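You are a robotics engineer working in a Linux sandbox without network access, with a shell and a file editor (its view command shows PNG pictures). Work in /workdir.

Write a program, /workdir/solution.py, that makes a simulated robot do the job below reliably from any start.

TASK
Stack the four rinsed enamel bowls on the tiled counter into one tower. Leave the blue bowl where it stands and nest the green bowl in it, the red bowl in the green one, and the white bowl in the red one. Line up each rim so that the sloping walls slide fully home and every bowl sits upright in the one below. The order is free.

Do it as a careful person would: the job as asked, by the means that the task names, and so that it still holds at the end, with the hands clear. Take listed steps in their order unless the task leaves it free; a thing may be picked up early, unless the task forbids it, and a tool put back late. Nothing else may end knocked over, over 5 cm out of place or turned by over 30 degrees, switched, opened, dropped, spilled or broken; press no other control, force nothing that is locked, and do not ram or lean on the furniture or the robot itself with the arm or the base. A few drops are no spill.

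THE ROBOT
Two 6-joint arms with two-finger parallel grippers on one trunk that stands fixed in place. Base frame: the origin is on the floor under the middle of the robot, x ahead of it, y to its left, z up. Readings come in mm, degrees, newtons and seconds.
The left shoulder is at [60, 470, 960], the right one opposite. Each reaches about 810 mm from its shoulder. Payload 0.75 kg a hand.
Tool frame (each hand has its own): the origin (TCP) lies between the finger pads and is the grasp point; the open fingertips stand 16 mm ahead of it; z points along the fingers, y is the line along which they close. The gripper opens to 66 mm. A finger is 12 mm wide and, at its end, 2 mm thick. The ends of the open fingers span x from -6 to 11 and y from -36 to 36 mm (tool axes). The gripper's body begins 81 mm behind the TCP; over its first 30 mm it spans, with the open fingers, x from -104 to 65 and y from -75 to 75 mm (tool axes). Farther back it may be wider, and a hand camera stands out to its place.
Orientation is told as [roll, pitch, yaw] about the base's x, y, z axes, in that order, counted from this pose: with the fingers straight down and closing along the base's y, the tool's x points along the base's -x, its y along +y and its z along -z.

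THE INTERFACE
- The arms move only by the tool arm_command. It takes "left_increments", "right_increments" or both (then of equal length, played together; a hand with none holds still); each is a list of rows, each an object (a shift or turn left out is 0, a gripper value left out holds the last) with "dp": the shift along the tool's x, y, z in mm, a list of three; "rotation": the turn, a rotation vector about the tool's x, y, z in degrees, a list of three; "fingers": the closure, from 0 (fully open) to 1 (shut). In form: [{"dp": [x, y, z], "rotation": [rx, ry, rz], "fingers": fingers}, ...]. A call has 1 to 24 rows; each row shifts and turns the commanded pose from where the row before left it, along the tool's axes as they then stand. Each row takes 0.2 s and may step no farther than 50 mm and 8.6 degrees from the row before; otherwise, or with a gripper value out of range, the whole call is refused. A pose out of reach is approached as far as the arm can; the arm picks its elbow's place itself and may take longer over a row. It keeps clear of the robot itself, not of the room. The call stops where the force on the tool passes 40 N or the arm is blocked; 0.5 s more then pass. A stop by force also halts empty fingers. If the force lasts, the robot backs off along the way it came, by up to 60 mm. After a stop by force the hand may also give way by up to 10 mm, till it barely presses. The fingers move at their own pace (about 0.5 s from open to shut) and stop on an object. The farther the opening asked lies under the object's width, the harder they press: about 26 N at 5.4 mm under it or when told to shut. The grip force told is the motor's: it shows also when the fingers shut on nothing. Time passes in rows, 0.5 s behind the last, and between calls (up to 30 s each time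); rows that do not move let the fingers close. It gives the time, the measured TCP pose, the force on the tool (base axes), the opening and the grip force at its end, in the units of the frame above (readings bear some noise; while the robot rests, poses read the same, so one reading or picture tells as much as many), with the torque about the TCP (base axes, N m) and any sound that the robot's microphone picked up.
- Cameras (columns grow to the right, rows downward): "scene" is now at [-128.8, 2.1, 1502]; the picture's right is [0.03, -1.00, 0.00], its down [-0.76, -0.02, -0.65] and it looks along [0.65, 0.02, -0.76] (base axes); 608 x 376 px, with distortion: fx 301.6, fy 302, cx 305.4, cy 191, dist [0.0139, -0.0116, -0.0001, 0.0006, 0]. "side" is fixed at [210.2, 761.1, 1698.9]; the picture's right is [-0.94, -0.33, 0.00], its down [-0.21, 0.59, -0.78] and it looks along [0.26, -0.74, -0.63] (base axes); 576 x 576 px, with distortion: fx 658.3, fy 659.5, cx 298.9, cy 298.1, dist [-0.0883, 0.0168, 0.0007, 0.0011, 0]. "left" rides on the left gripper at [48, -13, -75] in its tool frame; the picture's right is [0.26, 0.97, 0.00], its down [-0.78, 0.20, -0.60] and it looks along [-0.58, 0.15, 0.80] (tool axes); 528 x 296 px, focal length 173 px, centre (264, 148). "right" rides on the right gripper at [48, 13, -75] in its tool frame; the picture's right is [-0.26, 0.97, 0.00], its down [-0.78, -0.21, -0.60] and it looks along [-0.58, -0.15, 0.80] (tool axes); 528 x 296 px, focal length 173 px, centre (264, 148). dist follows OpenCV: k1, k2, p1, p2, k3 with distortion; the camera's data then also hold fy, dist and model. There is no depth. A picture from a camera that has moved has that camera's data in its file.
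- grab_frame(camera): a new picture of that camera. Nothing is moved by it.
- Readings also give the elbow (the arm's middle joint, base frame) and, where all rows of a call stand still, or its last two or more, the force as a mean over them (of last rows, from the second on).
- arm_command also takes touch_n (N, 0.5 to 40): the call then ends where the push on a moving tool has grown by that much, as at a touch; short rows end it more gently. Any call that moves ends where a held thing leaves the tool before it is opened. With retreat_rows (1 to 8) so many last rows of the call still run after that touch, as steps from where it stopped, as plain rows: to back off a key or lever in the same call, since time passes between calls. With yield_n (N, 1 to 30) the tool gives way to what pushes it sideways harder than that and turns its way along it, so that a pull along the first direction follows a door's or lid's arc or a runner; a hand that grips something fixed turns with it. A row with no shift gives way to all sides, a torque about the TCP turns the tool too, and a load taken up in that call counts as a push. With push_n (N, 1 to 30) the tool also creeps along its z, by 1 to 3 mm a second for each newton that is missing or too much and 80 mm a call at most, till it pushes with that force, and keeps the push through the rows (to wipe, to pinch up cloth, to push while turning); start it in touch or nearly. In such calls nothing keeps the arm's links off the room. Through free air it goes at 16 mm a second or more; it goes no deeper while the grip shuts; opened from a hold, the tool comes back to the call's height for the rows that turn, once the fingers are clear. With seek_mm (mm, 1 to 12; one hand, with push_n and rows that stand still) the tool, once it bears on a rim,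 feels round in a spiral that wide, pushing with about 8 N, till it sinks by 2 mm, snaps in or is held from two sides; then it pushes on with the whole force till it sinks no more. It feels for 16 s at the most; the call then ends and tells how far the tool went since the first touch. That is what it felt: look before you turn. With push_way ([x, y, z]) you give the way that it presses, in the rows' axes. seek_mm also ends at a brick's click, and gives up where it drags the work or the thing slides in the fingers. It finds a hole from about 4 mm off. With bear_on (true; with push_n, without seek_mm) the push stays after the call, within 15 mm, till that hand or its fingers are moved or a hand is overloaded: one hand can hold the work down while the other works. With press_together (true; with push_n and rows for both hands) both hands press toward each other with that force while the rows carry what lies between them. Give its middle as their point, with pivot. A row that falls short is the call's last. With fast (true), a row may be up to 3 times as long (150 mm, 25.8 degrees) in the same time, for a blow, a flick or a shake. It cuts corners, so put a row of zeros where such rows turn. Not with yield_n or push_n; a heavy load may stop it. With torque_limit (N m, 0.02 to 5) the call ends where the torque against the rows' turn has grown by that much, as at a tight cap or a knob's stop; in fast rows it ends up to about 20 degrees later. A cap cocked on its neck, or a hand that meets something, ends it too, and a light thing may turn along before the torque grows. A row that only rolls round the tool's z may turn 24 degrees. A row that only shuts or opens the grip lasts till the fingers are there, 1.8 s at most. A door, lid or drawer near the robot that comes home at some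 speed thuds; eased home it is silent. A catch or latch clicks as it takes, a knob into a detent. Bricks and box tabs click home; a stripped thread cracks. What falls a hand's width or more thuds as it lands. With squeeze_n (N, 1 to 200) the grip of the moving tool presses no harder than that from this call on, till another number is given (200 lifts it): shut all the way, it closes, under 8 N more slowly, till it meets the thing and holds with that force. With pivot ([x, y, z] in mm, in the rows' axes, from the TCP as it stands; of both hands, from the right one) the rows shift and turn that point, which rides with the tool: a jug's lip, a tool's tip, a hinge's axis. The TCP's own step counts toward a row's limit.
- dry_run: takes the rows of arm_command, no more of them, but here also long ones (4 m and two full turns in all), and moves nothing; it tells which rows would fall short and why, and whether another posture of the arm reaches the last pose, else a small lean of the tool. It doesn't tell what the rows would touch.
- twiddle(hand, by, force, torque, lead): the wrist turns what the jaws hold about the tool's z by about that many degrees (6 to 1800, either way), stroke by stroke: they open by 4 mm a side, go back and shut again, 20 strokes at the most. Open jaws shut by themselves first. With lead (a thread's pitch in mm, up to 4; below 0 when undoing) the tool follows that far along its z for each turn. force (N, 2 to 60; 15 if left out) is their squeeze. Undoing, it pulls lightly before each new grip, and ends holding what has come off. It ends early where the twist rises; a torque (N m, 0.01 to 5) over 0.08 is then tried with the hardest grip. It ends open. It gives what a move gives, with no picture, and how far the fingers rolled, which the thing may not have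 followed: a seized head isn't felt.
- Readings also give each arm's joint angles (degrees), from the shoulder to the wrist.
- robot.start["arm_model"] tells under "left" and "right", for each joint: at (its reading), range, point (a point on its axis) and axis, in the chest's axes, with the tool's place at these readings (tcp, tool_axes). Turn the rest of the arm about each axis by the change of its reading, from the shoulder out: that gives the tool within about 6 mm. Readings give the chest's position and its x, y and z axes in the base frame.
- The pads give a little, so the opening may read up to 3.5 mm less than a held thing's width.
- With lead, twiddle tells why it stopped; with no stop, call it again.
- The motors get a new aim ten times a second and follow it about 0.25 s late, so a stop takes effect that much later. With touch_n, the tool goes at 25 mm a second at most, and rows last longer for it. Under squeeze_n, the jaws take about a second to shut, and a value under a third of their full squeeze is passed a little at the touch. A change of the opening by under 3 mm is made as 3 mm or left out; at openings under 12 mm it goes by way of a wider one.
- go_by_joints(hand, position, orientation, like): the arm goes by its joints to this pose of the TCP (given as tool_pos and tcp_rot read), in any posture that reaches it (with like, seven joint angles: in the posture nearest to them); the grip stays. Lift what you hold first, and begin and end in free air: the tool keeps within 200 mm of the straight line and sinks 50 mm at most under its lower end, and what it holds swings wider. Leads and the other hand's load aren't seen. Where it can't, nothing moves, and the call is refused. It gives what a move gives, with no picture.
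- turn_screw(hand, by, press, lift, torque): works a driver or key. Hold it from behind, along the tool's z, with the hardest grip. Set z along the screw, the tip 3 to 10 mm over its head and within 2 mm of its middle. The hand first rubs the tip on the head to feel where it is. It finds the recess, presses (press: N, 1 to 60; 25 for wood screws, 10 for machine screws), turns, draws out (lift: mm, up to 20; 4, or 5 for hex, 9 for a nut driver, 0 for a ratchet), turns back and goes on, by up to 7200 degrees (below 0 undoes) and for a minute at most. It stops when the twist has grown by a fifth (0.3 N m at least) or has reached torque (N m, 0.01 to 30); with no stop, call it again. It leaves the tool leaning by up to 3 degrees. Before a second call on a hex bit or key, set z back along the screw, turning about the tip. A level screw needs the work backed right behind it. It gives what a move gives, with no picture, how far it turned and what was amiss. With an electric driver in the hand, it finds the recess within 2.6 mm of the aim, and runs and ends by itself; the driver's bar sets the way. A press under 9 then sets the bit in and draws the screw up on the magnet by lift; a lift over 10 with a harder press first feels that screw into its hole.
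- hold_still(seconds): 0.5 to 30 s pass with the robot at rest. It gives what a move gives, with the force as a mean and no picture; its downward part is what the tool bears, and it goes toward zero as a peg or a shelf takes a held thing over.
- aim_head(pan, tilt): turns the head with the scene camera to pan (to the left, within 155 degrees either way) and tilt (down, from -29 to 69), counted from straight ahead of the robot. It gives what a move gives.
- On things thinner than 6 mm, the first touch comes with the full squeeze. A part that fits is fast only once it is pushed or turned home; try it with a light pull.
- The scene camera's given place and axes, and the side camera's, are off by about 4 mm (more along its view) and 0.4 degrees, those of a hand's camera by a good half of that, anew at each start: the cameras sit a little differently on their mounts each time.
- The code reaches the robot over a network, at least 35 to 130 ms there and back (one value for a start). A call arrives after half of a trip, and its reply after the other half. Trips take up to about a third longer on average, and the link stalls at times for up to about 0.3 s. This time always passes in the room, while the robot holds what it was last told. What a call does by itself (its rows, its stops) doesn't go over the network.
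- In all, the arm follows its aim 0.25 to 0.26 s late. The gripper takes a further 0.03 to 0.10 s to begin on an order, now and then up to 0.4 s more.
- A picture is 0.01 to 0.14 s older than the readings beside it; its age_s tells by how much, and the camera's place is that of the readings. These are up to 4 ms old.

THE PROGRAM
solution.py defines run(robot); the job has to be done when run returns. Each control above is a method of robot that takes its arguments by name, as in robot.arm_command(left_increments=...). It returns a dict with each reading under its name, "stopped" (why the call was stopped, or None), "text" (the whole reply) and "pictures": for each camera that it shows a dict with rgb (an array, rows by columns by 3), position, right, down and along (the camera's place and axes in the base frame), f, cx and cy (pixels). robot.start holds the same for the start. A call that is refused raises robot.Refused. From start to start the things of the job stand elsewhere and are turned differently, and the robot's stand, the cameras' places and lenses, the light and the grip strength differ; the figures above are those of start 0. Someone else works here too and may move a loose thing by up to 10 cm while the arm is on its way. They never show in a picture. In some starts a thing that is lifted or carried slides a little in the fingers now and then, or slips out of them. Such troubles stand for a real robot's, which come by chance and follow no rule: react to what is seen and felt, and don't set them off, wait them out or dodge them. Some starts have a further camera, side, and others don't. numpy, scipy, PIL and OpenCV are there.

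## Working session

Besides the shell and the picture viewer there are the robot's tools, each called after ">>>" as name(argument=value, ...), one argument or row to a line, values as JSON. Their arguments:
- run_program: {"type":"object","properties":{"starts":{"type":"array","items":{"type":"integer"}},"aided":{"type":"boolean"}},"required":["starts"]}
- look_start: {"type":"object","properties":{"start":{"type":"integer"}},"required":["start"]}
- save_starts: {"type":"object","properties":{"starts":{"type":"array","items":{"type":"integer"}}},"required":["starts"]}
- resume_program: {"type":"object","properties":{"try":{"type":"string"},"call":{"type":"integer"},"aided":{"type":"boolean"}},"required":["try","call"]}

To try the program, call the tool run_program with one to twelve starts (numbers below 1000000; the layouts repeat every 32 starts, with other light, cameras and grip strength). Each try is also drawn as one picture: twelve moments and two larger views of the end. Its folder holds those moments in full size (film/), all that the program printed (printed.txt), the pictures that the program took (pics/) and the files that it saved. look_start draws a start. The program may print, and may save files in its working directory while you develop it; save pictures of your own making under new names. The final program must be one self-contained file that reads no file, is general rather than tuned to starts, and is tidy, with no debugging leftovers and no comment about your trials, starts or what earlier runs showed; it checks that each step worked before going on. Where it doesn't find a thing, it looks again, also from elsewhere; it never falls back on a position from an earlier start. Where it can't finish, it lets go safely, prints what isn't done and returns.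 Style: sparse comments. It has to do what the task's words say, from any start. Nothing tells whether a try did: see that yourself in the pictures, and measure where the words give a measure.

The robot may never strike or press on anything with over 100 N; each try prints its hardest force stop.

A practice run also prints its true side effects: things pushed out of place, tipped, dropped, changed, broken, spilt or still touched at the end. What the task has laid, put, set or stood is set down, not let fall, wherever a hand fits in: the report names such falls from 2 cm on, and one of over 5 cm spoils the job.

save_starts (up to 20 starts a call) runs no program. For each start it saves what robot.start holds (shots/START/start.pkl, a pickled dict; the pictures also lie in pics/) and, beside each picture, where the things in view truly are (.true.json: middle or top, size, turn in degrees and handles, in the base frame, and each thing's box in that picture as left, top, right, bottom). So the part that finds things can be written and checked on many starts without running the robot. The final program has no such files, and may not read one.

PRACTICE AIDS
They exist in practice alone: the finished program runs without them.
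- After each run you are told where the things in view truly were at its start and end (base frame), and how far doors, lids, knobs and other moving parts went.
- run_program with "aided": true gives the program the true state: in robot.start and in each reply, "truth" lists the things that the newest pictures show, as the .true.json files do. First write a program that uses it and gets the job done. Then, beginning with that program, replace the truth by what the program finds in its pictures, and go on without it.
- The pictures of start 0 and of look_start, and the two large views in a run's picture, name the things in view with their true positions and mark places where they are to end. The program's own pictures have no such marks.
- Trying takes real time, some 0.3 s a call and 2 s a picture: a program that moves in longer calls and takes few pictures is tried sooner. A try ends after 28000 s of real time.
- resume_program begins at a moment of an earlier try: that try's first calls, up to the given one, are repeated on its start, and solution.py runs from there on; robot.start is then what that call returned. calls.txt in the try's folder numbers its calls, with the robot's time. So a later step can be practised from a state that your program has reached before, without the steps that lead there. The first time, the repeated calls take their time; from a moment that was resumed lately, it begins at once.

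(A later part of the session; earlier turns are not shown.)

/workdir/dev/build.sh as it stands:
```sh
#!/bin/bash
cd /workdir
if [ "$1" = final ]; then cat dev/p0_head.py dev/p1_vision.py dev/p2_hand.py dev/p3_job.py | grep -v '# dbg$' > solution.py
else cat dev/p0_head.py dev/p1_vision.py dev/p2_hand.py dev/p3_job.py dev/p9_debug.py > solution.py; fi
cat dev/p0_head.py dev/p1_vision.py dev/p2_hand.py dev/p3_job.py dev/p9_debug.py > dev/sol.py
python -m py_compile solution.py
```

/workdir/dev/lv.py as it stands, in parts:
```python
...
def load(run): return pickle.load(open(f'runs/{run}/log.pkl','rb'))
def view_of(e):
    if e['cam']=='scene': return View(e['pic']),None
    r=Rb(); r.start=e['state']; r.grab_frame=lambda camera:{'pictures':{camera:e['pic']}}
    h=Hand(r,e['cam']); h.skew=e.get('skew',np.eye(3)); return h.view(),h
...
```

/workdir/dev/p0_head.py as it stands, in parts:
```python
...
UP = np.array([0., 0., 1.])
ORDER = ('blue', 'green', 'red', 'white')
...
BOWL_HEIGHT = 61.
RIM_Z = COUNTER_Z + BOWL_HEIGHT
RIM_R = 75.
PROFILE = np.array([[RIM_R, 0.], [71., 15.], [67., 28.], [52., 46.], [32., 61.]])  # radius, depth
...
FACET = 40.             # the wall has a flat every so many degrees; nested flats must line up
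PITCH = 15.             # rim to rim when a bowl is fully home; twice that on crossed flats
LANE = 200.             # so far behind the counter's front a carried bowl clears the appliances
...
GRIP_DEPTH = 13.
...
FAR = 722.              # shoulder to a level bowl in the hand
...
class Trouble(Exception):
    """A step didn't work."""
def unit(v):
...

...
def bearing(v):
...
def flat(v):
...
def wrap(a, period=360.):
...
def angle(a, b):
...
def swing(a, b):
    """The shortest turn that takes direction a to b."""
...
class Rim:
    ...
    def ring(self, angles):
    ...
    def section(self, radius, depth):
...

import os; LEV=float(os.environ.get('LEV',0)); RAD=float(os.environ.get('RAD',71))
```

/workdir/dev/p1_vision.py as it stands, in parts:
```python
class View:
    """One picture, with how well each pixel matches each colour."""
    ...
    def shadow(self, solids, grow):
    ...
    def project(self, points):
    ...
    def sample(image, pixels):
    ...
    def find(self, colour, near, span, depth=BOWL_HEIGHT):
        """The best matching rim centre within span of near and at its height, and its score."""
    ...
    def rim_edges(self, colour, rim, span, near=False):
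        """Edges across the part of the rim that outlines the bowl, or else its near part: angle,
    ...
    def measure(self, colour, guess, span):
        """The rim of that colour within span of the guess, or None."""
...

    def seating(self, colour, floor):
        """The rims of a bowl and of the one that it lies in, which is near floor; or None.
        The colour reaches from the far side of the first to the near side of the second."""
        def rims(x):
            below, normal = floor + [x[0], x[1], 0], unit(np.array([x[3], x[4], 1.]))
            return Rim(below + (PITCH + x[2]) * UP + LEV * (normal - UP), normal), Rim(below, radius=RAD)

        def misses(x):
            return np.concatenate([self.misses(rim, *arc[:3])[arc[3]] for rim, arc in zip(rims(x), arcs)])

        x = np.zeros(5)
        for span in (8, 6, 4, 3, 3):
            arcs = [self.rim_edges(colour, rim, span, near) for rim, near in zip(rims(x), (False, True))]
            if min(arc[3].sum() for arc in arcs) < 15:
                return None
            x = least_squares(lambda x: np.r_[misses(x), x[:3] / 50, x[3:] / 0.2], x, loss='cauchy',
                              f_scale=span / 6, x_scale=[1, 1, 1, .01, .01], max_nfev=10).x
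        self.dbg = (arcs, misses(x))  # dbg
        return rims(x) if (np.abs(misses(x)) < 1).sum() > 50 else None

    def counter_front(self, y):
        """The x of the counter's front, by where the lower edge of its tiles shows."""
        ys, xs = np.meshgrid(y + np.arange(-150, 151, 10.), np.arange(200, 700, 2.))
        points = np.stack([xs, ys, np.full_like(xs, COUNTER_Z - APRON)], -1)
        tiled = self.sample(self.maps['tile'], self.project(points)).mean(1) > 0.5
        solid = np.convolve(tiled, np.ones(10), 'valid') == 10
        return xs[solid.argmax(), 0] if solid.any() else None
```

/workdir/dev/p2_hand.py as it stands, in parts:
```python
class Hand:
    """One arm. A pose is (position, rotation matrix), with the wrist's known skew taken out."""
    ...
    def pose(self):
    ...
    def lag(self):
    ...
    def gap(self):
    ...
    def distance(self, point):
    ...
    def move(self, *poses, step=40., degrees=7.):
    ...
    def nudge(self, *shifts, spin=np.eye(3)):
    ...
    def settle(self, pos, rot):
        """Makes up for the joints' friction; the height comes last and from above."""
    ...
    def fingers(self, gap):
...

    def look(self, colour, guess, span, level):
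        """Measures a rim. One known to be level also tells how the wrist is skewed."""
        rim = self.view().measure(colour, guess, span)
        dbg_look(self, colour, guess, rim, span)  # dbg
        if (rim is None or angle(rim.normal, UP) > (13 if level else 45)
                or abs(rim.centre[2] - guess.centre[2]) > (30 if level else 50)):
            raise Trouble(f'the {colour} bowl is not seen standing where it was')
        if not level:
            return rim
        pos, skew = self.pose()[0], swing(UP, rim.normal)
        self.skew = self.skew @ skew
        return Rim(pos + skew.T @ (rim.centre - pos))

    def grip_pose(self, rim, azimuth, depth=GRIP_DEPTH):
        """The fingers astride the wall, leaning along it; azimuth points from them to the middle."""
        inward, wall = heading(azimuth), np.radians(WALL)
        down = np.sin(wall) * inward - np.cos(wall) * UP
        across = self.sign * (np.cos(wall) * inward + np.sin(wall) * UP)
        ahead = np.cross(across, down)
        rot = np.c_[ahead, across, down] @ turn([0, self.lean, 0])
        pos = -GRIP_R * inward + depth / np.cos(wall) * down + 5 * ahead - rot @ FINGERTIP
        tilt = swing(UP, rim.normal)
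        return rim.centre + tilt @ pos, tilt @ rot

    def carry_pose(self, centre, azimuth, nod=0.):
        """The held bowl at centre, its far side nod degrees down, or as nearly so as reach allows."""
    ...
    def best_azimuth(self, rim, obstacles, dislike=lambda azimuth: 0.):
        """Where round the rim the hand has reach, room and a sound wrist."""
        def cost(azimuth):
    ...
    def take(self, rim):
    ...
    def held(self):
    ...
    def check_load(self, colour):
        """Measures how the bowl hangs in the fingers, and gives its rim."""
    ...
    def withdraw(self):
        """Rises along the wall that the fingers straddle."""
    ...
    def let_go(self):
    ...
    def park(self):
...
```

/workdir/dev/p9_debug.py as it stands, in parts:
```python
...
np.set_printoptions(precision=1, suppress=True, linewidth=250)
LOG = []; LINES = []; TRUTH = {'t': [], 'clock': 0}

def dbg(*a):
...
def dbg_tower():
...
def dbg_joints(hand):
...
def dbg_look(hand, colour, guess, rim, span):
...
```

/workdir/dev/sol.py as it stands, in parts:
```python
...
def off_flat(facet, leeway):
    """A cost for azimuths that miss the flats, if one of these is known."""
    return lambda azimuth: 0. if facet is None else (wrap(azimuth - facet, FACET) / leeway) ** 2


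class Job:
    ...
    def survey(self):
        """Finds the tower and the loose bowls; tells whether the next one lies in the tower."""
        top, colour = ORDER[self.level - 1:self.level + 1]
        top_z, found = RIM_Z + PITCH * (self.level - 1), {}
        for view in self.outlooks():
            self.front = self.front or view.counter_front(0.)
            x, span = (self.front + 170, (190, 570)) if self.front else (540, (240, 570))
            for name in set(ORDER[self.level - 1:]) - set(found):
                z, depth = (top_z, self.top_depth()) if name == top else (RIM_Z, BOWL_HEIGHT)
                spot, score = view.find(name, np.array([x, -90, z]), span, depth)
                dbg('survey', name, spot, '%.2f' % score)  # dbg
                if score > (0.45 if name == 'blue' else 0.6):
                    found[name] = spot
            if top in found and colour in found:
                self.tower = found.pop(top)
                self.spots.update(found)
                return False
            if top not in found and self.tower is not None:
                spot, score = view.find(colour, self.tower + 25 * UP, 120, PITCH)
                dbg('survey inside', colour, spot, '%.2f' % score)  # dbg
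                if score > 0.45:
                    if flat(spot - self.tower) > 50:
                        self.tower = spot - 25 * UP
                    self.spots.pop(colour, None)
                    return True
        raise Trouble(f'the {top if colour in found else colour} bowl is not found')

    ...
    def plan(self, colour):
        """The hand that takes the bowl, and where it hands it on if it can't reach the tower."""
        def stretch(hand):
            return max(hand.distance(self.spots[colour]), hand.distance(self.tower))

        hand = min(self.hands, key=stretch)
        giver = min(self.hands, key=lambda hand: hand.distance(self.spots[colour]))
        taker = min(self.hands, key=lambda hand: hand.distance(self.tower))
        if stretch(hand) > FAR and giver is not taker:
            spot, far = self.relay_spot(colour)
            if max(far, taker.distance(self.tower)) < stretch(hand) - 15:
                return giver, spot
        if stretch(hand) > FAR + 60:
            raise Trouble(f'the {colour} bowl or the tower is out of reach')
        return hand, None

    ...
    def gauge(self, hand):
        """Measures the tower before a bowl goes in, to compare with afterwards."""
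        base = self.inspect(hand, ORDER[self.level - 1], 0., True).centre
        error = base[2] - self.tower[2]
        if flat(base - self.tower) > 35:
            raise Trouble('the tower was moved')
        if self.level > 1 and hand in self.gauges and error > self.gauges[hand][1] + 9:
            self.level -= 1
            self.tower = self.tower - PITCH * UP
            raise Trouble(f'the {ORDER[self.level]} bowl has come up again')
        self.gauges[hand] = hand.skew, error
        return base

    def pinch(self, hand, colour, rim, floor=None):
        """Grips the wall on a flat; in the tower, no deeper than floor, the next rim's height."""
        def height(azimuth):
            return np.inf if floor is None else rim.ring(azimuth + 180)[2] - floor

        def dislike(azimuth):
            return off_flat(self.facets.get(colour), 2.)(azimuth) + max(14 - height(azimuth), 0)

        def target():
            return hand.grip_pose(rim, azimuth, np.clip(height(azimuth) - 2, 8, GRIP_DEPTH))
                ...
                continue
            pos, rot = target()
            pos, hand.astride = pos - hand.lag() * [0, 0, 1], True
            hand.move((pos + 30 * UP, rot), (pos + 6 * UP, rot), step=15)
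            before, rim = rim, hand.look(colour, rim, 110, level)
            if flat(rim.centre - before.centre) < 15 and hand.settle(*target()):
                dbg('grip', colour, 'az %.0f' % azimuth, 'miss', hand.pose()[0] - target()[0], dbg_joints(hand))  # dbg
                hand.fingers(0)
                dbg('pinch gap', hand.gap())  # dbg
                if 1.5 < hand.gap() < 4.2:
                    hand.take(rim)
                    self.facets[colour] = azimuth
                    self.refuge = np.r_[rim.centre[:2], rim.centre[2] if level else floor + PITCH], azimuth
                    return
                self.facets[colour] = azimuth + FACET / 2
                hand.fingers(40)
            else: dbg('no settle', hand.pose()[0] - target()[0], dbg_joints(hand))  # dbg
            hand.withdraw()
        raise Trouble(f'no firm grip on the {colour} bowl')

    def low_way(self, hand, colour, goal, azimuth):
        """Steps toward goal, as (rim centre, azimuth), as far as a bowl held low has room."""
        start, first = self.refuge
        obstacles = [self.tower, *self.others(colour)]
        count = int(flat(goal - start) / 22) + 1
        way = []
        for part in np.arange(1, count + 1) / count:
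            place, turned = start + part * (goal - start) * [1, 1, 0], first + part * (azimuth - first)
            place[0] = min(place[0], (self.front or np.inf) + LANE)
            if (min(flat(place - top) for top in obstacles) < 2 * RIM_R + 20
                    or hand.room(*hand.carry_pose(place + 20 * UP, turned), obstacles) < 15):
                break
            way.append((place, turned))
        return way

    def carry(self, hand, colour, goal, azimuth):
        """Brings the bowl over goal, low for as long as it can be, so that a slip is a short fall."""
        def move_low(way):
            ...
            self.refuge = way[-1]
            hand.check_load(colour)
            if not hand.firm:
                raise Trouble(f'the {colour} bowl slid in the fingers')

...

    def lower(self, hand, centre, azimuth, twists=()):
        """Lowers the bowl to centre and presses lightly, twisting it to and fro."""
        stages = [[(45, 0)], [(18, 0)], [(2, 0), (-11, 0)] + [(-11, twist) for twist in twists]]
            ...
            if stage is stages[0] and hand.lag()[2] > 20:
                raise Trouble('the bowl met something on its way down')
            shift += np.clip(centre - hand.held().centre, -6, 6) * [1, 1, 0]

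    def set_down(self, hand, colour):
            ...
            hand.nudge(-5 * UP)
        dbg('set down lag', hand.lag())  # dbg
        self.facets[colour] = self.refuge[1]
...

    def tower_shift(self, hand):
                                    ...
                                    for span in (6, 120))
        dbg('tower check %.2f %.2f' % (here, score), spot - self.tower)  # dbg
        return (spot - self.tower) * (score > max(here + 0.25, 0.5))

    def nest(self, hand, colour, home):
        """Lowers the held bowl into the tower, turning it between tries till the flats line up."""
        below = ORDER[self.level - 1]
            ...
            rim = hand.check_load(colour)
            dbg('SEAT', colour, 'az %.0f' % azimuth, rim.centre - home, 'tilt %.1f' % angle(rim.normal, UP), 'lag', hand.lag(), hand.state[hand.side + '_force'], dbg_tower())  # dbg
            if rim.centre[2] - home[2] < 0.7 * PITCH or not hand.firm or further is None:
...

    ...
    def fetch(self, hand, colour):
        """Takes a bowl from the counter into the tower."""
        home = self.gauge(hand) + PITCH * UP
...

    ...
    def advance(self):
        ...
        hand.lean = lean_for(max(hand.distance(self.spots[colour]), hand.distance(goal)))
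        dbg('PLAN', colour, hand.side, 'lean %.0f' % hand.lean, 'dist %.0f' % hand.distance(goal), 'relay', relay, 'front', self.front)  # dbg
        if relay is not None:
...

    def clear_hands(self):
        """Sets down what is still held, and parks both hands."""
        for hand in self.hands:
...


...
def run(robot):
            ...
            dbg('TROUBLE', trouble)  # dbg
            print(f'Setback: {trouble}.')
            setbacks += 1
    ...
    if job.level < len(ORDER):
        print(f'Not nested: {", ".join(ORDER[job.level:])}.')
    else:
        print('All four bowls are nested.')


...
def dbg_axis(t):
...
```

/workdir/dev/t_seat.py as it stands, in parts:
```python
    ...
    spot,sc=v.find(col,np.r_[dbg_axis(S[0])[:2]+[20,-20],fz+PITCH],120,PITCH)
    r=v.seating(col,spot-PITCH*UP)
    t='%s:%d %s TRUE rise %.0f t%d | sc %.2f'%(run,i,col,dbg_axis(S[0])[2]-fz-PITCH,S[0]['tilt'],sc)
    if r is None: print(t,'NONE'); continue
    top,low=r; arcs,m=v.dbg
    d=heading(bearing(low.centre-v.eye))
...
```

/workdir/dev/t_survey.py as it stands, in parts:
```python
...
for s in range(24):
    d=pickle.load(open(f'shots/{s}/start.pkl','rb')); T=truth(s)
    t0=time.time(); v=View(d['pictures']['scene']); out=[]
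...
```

View /workdir/v.png

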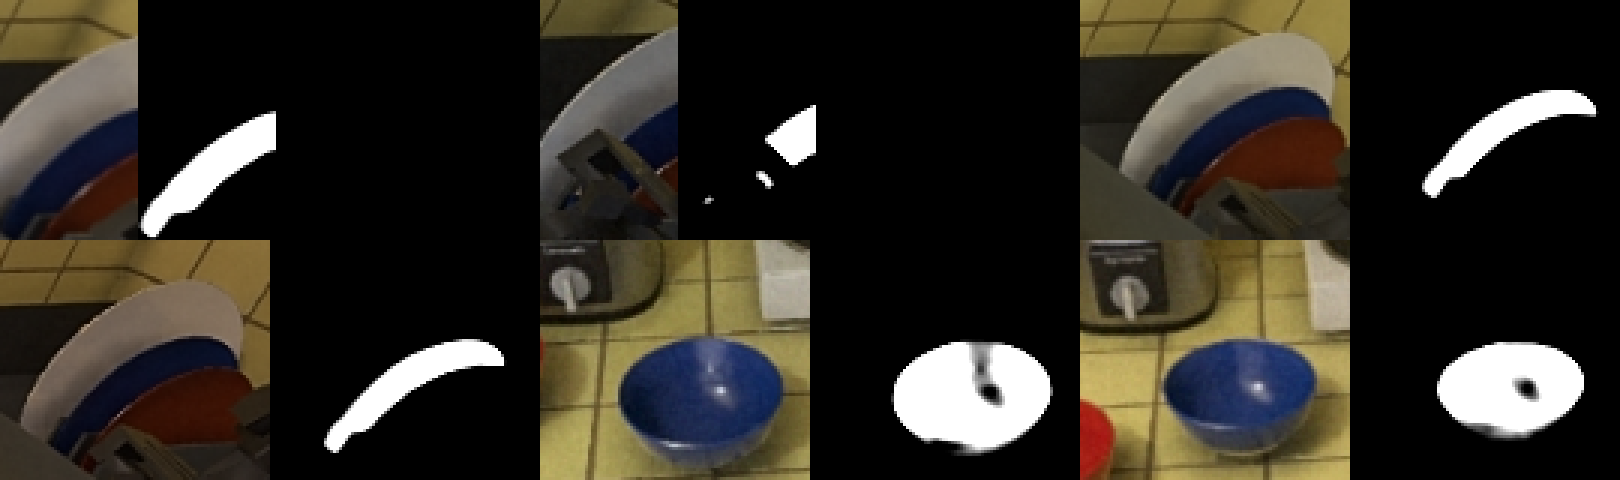

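```bash
cd /workdir && cat > dev/t_blue2.py <<'EOF'
import sys,glob,json; sys.path.insert(0,'dev')
from lv import *
for s in range(0,24):
    st=pickle.load(open(f'shots/{s}/start.pkl','rb')); v=View(st['pictures']['scene'])
    T=json.load(open(glob.glob(f'shots/{s}/pics/*scene*.true.json')[0])); T=T if isinstance(T,list) else T.get('things',T)
    B=[t for t in T if 'bowl' in t['name'] and 'centre' in t and -60<t['centre'][1]<130]
    t='%2d '%s
    for d in (61,28,15):
        spot,sc=v.find('blue',np.array([540,-90,RIM_Z]),(240,570),d)
        t+=' | %.2f %s'%(sc,(spot-dbg_axis(B[0]))[:2] if B else spot[:2])
    print(t)
EOF
python dev/t_blue2.py
```

```text
 0  | 0.77 [ 7.7 -5.4] | 0.77 [ 7.7 -5.4] | 0.90 [ 9.3 -5. ]
 1  | 0.73 [-4.8 -6.2] | 0.73 [-4.8 -6.2] | 0.82 [ 1.6 -6.2]
 2  | 0.70 [-4.4  1.6] | 0.70 [-4.4  1.6] | 0.73 [-1.4  1.6]
 3  | 0.74 [-1.   0.9] | 0.74 [-1.   0.9] | 0.85 [3.5 0. ]
 4  | 0.67 [-0.8  0. ] | 0.67 [-0.8  0. ] | 0.74 [6.6 2. ]
 5  | 0.71 [-6.8 -3. ] | 0.71 [-6.8 -3. ] | 0.77 [-1.3 -2.2]
 6  | 0.73 [633.6  30.7] | 0.73 [633.6  30.7] | 0.81 [639.4  31.6]
 7  | 0.74 [-3.7 -1.1] | 0.74 [-3.7 -1.1] | 0.88 [ 2.5 -1.7]
 8  | 0.82 [499.8  30.4] | 0.82 [499.8  30.4] | 0.91 [499.1  30.7]
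 9  | 0.73 [-8.8  1.4] | 0.73 [-8.8  1.4] | 0.79 [-3.8  0.4]
10  | 0.75 [-0.8  2.1] | 0.75 [-0.8  2.1] | 0.86 [4.7 2. ]
11  | 0.68 [16.8  0.2] | 0.68 [16.8  0.2] | 0.78 [15.8 -2.6]
12  | 0.66 [-14.   -0.2] | 0.66 [-14.   -0.2] | 0.69 [-10.3   1.4]
13  | 0.32 [-5.  -3.9] | 0.32 [-5.  -3.9] | 0.39 [16.3 11.8]
14  | 0.64 [-3.9  0.6] | 0.64 [-3.9  0.6] | 0.75 [5.9 2.2]
15  | 0.57 [-7.8  2.9] | 0.57 [-7.8  2.9] | 0.62 [-0.4  5.3]
16  | 0.75 [537.8 -11. ] | 0.75 [537.8 -11. ] | 0.78 [541.4 -10.7]
17  | 0.47 [ 4.1 12. ] | 0.47 [ 4.1 12. ] | 0.59 [ 5.8 12.2]
18  | 0.46 [-4.1 -7.3] | 0.46 [-4.1 -7.3] | 0.56 [ 8.6 -5.3]
19  | 0.71 [605.8 -14.9] | 0.71 [605.8 -14.9] | 0.78 [611.1 -15.2]
20  | 0.70 [ 1.5 -5.7] | 0.70 [ 1.5 -5.7] | 0.80 [ 8.5 -4.7]
21  | 0.74 [6.1 1.2] | 0.74 [6.1 1.2] | 0.88 [11.5  1.5]
22  | 0.62 [655.8  64.4] | 0.62 [655.8  64.4] | 0.71 [661.1  71.1]
23  | 0.62 [ 5.1 -1.5] | 0.62 [ 5.1 -1.5] | 0.73 [10.   1.5]
```

```bash
cd /workdir && cp -r dev /tmp/dev_011 && python - <<'EOF'
s=open('dev/p0_head.py').read()
s=s.replace("\nimport os; LEV=float(os.environ.get('LEV',0)); RAD=float(os.environ.get('RAD',71))\n","")
open('dev/p0_head.py','w').write(s)

s=open('dev/p1_vision.py').read()
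a=s.index('    def seating('); b=s.index('    def counter_front(')
s=s[:a]+'''    def seating(self, colour, below, floor):
        """The rim of a bowl that lies in the one below, and the centre of that one's rim, which is
        near floor; else None. The bowl's colour spans from its far rim to the other's near lip."""
        def rims(x):
            lip = Rim(floor + [x[0], x[1], 0], radius=PROFILE[1, 0])
            return Rim(lip.centre + (PITCH + x[2]) * UP, unit(np.array([x[3], x[4], 1.]))), lip

        def misses(x):
            return np.concatenate([self.misses(rim, *arc[:3])[arc[3]] for rim, arc in zip(rims(x), arcs)])

        spot, score = self.find(colour, floor + PITCH * UP, 130, PITCH)
        if score < 0.35:
            return None
        x = np.r_[(spot - floor)[:2], 0, 0, 0]
        for span in (8, 6, 4, 3, 3):
            arcs = [self.rim_edges(colour, rim, span, near) for rim, near in zip(rims(x), (False, True))]
            if min(arc[3].sum() for arc in arcs) < 15:
                return None
            x = least_squares(lambda x: np.r_[misses(x), x[2] / 50, x[3:] / 0.2], x, loss='cauchy',
                              f_scale=span / 6, x_scale=[1, 1, 1, .01, .01], max_nfev=10).x
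        self.dbg = (arcs, misses(x))  # dbg
        rim, lip = rims(x)
        if (np.abs(misses(x)) < 1).sum() > 50 and self.band(below, lip.centre, (3, 6, 9, 12)) > 0.08:
            return rim, lip.centre
        return None

    def band(self, colour, centre, depths):
        """The colour's largest share along the tower's near side, so far under a rim."""
        angles = bearing(self.eye - centre) + np.arange(-45, 46, 3.)
        points = np.array([Rim(centre).section(PROFILE[1, 0], depth).ring(angles) for depth in depths])
        return self.sample(self.maps[colour], self.project(points)).mean(1).max()

    def change(self, before, colours, centre):
        """How much a patch of these colours has spread or given way to tiles since before."""
        around = self.shadow([Rim(centre, radius=190).ring(np.arange(0, 360, 30.))], 1)
        old, new = (around * (sum(view.maps[name] for name in colours) > 0.6) for view in (before, self))
        spread, bared = new > cv2.dilate(old, None), cv2.erode(old, None) * (self.maps['tile'] > 0.6)
        return (spread.sum() + bared.sum()) / max(old.sum(), 1)

'''+s[b:]
open('dev/p1_vision.py','w').write(s)

s=open('dev/p2_hand.py').read()
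a=s.index('    def look('); b=s.index('    def grip_pose(')
s=s[:a]+'''    def look(self, colour, guess, span, known):
        """Measures a rim. One whose tilt is known also tells how the wrist is skewed."""
        rim = self.view().measure(colour, guess, span)
        dbg_look(self, colour, guess, rim, span)  # dbg
        if (rim is None or angle(rim.normal, guess.normal) > (13 if known else 30)
                or abs(rim.centre[2] - guess.centre[2]) > 32):
            raise Trouble(f'the {colour} bowl is not seen standing where it was')
        if not known:
            return rim
        pos, skew = self.pose()[0], swing(guess.normal, rim.normal)
        self.skew = self.skew @ skew
        return Rim(pos + skew.T @ (rim.centre - pos), guess.normal)

'''+s[b:]
open('dev/p2_hand.py','w').write(s)
EOF
cat > dev/p3_job.py <<'EOF'


def off_flat(facet, leeway):
    """A cost for azimuths that miss the flats, if one of these is known."""
    return lambda azimuth: 0. if facet is None else (wrap(azimuth - facet, FACET) / leeway) ** 2


def lean_for(distance):
    return np.interp(distance, (620, 700, 740), (35, 48, 54))


class Job:
    def __init__(self, robot):
        self.robot = robot
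        self.hands = [Hand(robot, side) for side in ('right', 'left')]
        self.level = 1          # bowls in the tower, all of them home
        self.spots = {}         # rim centres of the loose bowls, by the head camera
        self.tower = None       # the same for the tower's top
        self.front = None       # the counter's front edge
        self.scene = None       # the head's last view with the hands out of the way
        self.facets = {}        # for a bowl, an azimuth that meets a flat
        self.refuge = None      # where and how the held bowl can be set down

    def head_view(self):
        return View(self.robot.grab_frame(camera='scene')['pictures']['scene'])

    def outlooks(self):
        for pan in (-5, -28, 22, -5):
            self.robot.aim_head(pan=pan, tilt=42)
            self.scene = self.head_view()
            yield self.scene
        for hand in self.hands:
            for y in (-400, -100):
                hand.lean = 48.
                hand.move(hand.grip_pose(Rim([480, y * hand.sign, 1160]), -30 * hand.sign))
                view = hand.view()
                hand.park()
                yield view

    def survey(self):
        """Finds the tower and the loose bowls. If the next one lies in the tower, gives its rim."""
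        top, colour = ORDER[self.level - 1:self.level + 1]
        top_z, found = RIM_Z + PITCH * (self.level - 1), {}
        for view in self.outlooks():
            seating = self.tower is not None and view.seating(colour, top, self.tower)
            if seating:
                rim, self.tower = seating
                self.spots.pop(colour, None)
                return rim
            self.front = self.front or view.counter_front(0.)
            x, span = (self.front + 170, (190, 570)) if self.front else (540, (240, 570))
            for name in set(ORDER[self.level - 1:]) - set(found):
                z, depth, least = (top_z, PITCH, 0.5) if name == top else (RIM_Z, BOWL_HEIGHT, 0.6)
                spot, score = view.find(name, np.array([x, -90, z]), span, depth)
                dbg('survey', name, spot, '%.2f' % score)  # dbg
                if score > least:
                    found[name] = spot
            if top in found and colour in found:
                self.tower = found.pop(top)
                self.spots.update(found)
                return None
        raise Trouble(f'the {top if colour in found else colour} bowl is not found')

    def others(self, colour):
        return [spot for name, spot in self.spots.items() if name != colour]

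    def free_spot(self, colour, cost):
        """The place for that bowl on the counter, clear of the others, with the least cost."""
        bowls = np.array([self.tower, *self.spots.values()])
        front = min(self.front or np.inf, bowls[:, 0].min() - 45)
        xs, ys = np.meshgrid(front + np.arange(46, LANE, 4.), np.arange(-480, 331, 4.))
        places = np.c_[xs.ravel(), ys.ravel(), np.full(xs.size, RIM_Z)]
        room = np.min([flat(places - top) for top in [self.tower, *self.others(colour)]], 0)
        return places[np.argmin(cost(places) + 1.5 * np.maximum(172 - room, 0) + 1e3 * (room < 158)
                                + 0.6 * np.maximum(front + 62 - places[:, 0], 0))]

    def plan(self, colour):
        """The hand that takes the bowl, and where it hands it on if it can't reach the tower."""
        def stretch(hand):
            return max(hand.distance(self.spots[colour]), hand.distance(self.tower))

        def far(places):
            return np.max([hand.distance(places) for hand in self.hands], 0)

        hand = min(self.hands, key=stretch)
        giver = min(self.hands, key=lambda hand: hand.distance(self.spots[colour]))
        taker = min(self.hands, key=lambda hand: hand.distance(self.tower))
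        if stretch(hand) > FAR and giver is not taker:
            spot = self.free_spot(colour, lambda places: np.maximum(far(places), far(places) / 2 + 335))
            if max(far(spot), taker.distance(self.tower)) < stretch(hand) - 15:
                return giver, spot
        if stretch(hand) > FAR + 60:
            raise Trouble(f'the {colour} bowl or the tower is out of reach')
        return hand, None

    def inspect(self, hand, colour, rim):
        """Measures the tower's top rim anew, in the hand's own terms."""
        azimuth = hand.best_azimuth(Rim(self.tower + PITCH * UP), self.others(colour))
        pos, rot = hand.grip_pose(Rim(rim.centre), azimuth)
        hand.move((pos + 115 * UP, rot), (pos + 75 * UP, rot))
        seen = hand.look(colour, rim, 110, angle(rim.normal, UP) < 10)
        if flat(seen.centre - rim.centre) > 40:
            raise Trouble('the tower was moved')
        return seen

    def pinch(self, hand, colour, rim, floor=None):
        """Grips the wall on a flat; in the tower, no deeper than floor, the next rim's height."""
        def height(azimuth):
            return np.inf if floor is None else rim.ring(azimuth + 180)[2] - floor

        def dislike(azimuth):
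            return off_flat(self.facets.get(colour), 2.)(azimuth) + max(14 - height(azimuth), 0)

        def target():
            return hand.grip_pose(rim, azimuth, np.clip(height(azimuth) - 2, 8, GRIP_DEPTH))

        level = floor is None
        obstacles = self.others(colour) + [self.tower] * level
        hand.fingers(40)
        for _ in range(6):
            azimuth = hand.best_azimuth(rim, obstacles, dislike)
            pos, rot = target()
            back = 15 * unit(hand.shoulder - pos)
            hand.move((pos + back + 100 * UP, rot), (pos + 60 * UP, rot))
            before, rim = rim, hand.look(colour, rim, 120, level)
            if flat(rim.centre - before.centre) > 30:
                continue
            pos, rot = target()
            pos, hand.astride = pos - hand.lag() * [0, 0, 1], True
            hand.move((pos + 30 * UP, rot), (pos + 6 * UP, rot), step=15)
            before, rim = rim, hand.look(colour, rim, 110, level)
            if flat(rim.centre - before.centre) < 15 and hand.settle(*target()):
                dbg('grip', colour, 'az %.0f' % azimuth, 'miss', hand.pose()[0] - target()[0], dbg_joints(hand))  # dbg
                hand.fingers(0)
                dbg('pinch gap', hand.gap())  # dbg
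                if 1.5 < hand.gap() < 4.2:
                    hand.take(rim)
                    self.facets[colour] = azimuth
                    self.refuge = np.r_[rim.centre[:2], rim.centre[2] if level else floor + PITCH], azimuth
                    return
                self.facets[colour] = azimuth + FACET / 2
                hand.fingers(40)
            else: dbg('no settle', hand.pose()[0] - target()[0], dbg_joints(hand))  # dbg
            hand.withdraw()
        raise Trouble(f'no firm grip on the {colour} bowl')

    def tower_moved(self):
        change = self.head_view().change(self.scene, ORDER[:self.level], self.tower)
        dbg('tower check %.2f' % change)  # dbg
        return change > 0.12

    def low_way(self, hand, colour, goal, azimuth):
        """Steps toward goal, as (rim centre, azimuth), as far as a bowl held low has room."""
        start, first = self.refuge
        obstacles = [self.tower, *self.others(colour)]
        count = int(flat(goal - start) / 22) + 1
        way = []
        for part in np.arange(1, count + 1) / count:
            place, turned = start + part * (goal - start) * [1, 1, 0], first + part * (azimuth - first)
            place[0] = min(place[0], (self.front or np.inf) + LANE)
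            if (min(flat(place - top) for top in obstacles) < 2 * RIM_R + 20
                    or hand.room(*hand.carry_pose(place + 20 * UP, turned), obstacles) < 15):
                break
            way.append((place, turned))
        return way

    def cross(self, hand, goal, azimuth):
        """Lifts the bowl till it clears the tower, then takes it over goal."""
        start, height = hand.held().centre, self.tower[2] + BOWL_HEIGHT + 46
        if start[2] < height - 15:
            hand.move(hand.carry_pose(np.r_[start[:2], height], self.refuge[1]), step=30)
            height += np.clip(height - 10 - hand.held().centre[2], 0, 25)
        hand.move(hand.carry_pose(np.r_[goal[:2], height], azimuth), step=30)
        self.refuge = goal, azimuth

    def carry(self, hand, colour, goal, azimuth):
        """Brings the bowl over goal, low for as long as it can be, so that a slip is a short fall."""
        def move_low(way):
            hand.move(*(hand.carry_pose(place + 45 * UP, turned) for place, turned in way), step=24)
            self.refuge = way[-1]
            hand.check_load(colour)
            if not hand.firm:
                raise Trouble(f'the {colour} bowl slid in the fingers')

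        move_low([self.refuge])
        if self.tower_moved():
            raise Trouble('the tower was moved')
        way = self.low_way(hand, colour, goal, azimuth)
        if way:
            move_low(way)
        if flat(goal - self.refuge[0]) > 5:
            self.cross(hand, goal, azimuth)
            hand.check_load(colour)
        if self.tower_moved():
            self.find_refuge(hand, colour)
            raise Trouble('the tower was moved')

    def find_refuge(self, hand, colour):
        """Draws the held bowl aside to see where the tower is now, and picks a place clear of it."""
        def over(place):
            self.cross(hand, place, hand.best_azimuth(Rim(place), [self.tower, *self.others(colour)]))

        over(np.r_[self.spots[colour][0], self.tower[1] - 300 * hand.sign, RIM_Z])
        spot, score = self.head_view().find(ORDER[self.level - 1], self.tower, 130, PITCH)
        if score > 0.4:
            self.tower = spot
        over(self.free_spot(colour, lambda places: flat(places - self.spots[colour]) / 3
                            + np.maximum(hand.distance(places) - 660, 0)))

    def lower(self, hand, centre, azimuth, twists=()):
        """Lowers the bowl to centre and presses lightly, twisting it to and fro."""
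        stages = [[(45, 0)], [(18, 0)], [(2, 0), (-11, 0)] + [(-11, twist) for twist in twists]]
        shift = np.zeros(3)
        for stage in stages:
            hand.move(*(hand.carry_pose(centre + shift + rise * UP, azimuth + twist, 3. * (rise < 40))
                        for rise, twist in stage), step=10, degrees=3.5)
            dbg('  stage', stage[0][0], 'lag', hand.lag(), 'off', hand.held().centre - centre, hand.state[hand.side + '_force'], dbg_joints(hand))  # dbg
            if stage is stages[0] and hand.lag()[2] > 20:
                raise Trouble('the bowl met something on its way down')
            shift += np.clip(centre - hand.held().centre, -6, 6) * [1, 1, 0]

    def set_down(self, hand, colour):
        self.lower(hand, *self.refuge)
        for _ in range(3):
            if hand.lag()[2] > 10:
                break
            hand.nudge(-5 * UP)
        dbg('set down lag', hand.lag())  # dbg
        self.facets[colour] = self.refuge[1]
        hand.let_go()

    def nest(self, hand, colour, home):
        """Lowers the held bowl into the tower, turning it between tries till the flats line up."""
        below = ORDER[self.level - 1]
        for further in (20, 10, 20, 5, None):
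            azimuth = self.refuge[1]
            self.lower(hand, home, azimuth, (6, -6, 3, 0))
            rim = hand.check_load(colour)
            dbg('SEAT', colour, 'az %.0f' % azimuth, rim.centre - home, 'tilt %.1f' % angle(rim.normal, UP), 'lag', hand.lag(), hand.state[hand.side + '_force'], dbg_tower())  # dbg
            if DBG_LEDGE and self.level not in self.facets: self.facets[self.level] = 0; break  # dbg
            if rim.centre[2] - home[2] < 0.65 * PITCH or not hand.firm or further is None:
                break
            self.facets[below] = azimuth + further
            self.lift_and_turn(hand, colour, home)
        self.facets[colour] = azimuth
        hand.let_go()

    def seat_azimuth(self, hand, colour, home, leeway):
        facet = self.facets.get(ORDER[self.level - 1])
        return hand.best_azimuth(Rim(home), self.others(colour), off_flat(facet, leeway))

    def lift_and_turn(self, hand, colour, home):
        before, after = self.refuge[1], self.seat_azimuth(hand, colour, home, 2.)
        hand.move(hand.carry_pose(home + 62 * UP, before), hand.carry_pose(home + 62 * UP, after), step=14)
        self.refuge = home, after
        hand.check_load(colour)

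    def fetch(self, hand, colour):
        """Takes a bowl from the counter into the tower."""
        home = self.inspect(hand, ORDER[self.level - 1], Rim(self.tower)).centre + PITCH * UP
        skew = hand.skew
        self.pinch(hand, colour, Rim(self.spots[colour]))
        self.carry(hand, colour, home, self.seat_azimuth(hand, colour, home, 4.))
        hand.skew = skew
        self.nest(hand, colour, home)

    def hand_on(self, hand, colour, place):
        self.pinch(hand, colour, Rim(self.spots[colour]))
        place = np.r_[place[:2], self.refuge[0][2]]
        self.carry(hand, colour, place, hand.best_azimuth(Rim(place), [self.tower, *self.others(colour)]))
        self.set_down(hand, colour)

    def reseat(self, colour, rim):
        """Takes up a bowl that is caught in the tower, and lowers it anew."""
        hand = min(self.hands, key=lambda hand: hand.distance(self.tower))
        hand.lean = lean_for(hand.distance(self.tower))
        seen = self.inspect(hand, colour, rim)
        floor = seen.centre[2] - (rim.centre[2] - self.tower[2])
        self.pinch(hand, colour, seen, floor)
        if angle(rim.normal, UP) < 7:
            self.facets[ORDER[self.level - 1]] = self.facets[colour] + FACET / 2
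        self.lift_and_turn(hand, colour, self.refuge[0])
        self.nest(hand, colour, self.refuge[0])

    def advance(self):
        """One go at the next bowl: sees it home, seats it anew, hands it on, or fetches it."""
        colour = ORDER[self.level]
        rim = self.survey()
        if rim is not None:
            dbg('HEAD', colour, len(LOG) - 1, 'rise %.1f tilt %.1f' % (rim.centre[2] - self.tower[2] - PITCH, angle(rim.normal, UP)), dbg_tower())  # dbg
            if rim.centre[2] - self.tower[2] < PITCH + 5.5 and angle(rim.normal, UP) < 5:
                self.tower, self.level = self.tower + PITCH * UP, self.level + 1
            else:
                self.reseat(colour, rim)
            return
        hand, relay = self.plan(colour)
        goal = self.tower if relay is None else relay
        hand.lean = lean_for(max(hand.distance(self.spots[colour]), hand.distance(goal)))
        dbg('PLAN', colour, hand.side, 'lean %.0f' % hand.lean, 'dist %.0f' % hand.distance(goal), 'relay', relay, 'front', self.front)  # dbg
        if relay is None:
            self.fetch(hand, colour)
        else:
            self.hand_on(hand, colour, relay)

    def clear_hands(self):
        """Sets down what is still held, and parks both hands."""
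        for hand in self.hands:
            if hand.load is not None and hand.gap() > 1.5:
                if flat(hand.held().centre - self.refuge[0]) > 25:
                    self.cross(hand, *self.refuge)
                self.set_down(hand, ORDER[self.level])
            if hand.astride:
                hand.let_go()
            hand.park()


def run(robot):
    job = Job(robot)
    goes = [0] * len(ORDER)
    while True:
        try:
            job.clear_hands()
            if job.level == len(ORDER) or goes[job.level] > 9:
                break
            goes[job.level] += 1
            job.advance()
        except (Trouble, robot.Refused) as trouble:
            dbg('TROUBLE', trouble)  # dbg
            print(f'Setback: {trouble}.')
            goes[0] += 1
            if goes[0] > 25:
                break
    if job.level < len(ORDER):
        print(f'Not nested: {", ".join(ORDER[job.level:])}.')
    else:
        print('All four bowls are nested.')
EOF
sed -i 's/^LOG = \[\]; LINES/DBG_LEDGE = True\nLOG = []; LINES/' dev/p9_debug.py && dev/build.sh && sed -i 's/r=v.seating(col,spot-PITCH\*UP)/r=v.seating(col,ORDER[ORDER.index(col)-1],spot-PITCH*UP+[30,-30,0])/; s/top,low=r; arcs/top,low=r; low=Rim(low); arcs/' dev/t_seat.py && python dev/t_seat.py 009 011 | awk '{print $1,$2,$5,$6,$10,$11,$12,$13,$14,$15}' | tr '\n' ';'
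```

```text
009_start0:24 green 0 t0 rise -1.9 n [-1.8 0.8] far;009_start0:30 green 0 t0 rise -0.4 n [-0.7 0.7] far;009_start0:31 green 0 t0 rise -1.6 n [-1.8 0.4] far;009_start10:9 green 0 t0 rise -1.6 n [-1.7 0.7] far;009_start10:36 red 0 t0 rise -2.4 n [0.1 0.9] far;009_start2:68 green 0 t0 rise -1.4 n [-1.1 -1.3] far;009_start2:77 red 0 t0 rise -3.8 n [-0.8 -0.8] far;009_start7:17 green 0 t0 rise -1.4 n [-1.3 1.1] far;009_start7:28 red 0 t0 rise -3.0 n [-1.3 0.5] far;009_start7:67 white 15 t18 rise 8.9 n [-18.4 -7.6] far;009_start7:68 white 15 t18 rise 8.8 n [-17.9 -7.5] far;009_start7:69 white 15 t18 rise 8.8 n [-19. -7.2] far;011_start0:17 green 0 t0 rise -2.9 n [-2.1 0.5] far;011_start0:28 red 0 t0 rise -3.2 n [-0.8 0.3] far;011_start10:15 green 0 t0 rise -1.6 n [-2. 0.4] far;011_start10:30 red 1 t2 rise -1.1 n [1.2 0.1] far;011_start13:28 green 1 t2 rise -0.8 n [-3.4 -0.4] far;011_start13:43 red 2 t3 rise -0.7 n [0.2 0.9] far;011_start13:88 white 2 t1 rise 1.1 n [-0.2 1.9] far;011_start13:102 white 0 t0 rise 1.1 n [-1.7 0.8] far;011_start13:127 white 0 t0 rise 1.2 n [-0.5 1.1] far;011_start13:141 white 0 t0 rise 1.8 n [-0.5 1. ];011_start13:155 white 0 t0 rise 3.7 n [1.1 0.5] far;011_start19:14 green 0 t0 rise -2.9 n [-2.3 1. ];011_start19:27 red 0 t0 rise -4.3 n [-0.1 0.7] far;011_start6:38 green 12 t22 rise 10.9 n [11.2 18. ];011_start6:52 green 12 t22 rise 9.4 n [ 8.7 19.6];011_start6:59 green 0 t1 rise -2.2 n [-2.2 0.8] far;011_start6:76 red 1 t1 rise -3.0 n [-1.3 1.1] far;011_start6:106 red 0 t1 rise -2.8 n [-1.9 0.1] far;011_start7:15 green 0 t0 rise -2.6 n [-2.4 1. ];011_start7:28 red 1 t1 rise -1.7 n [0.6 0.4] far;
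```

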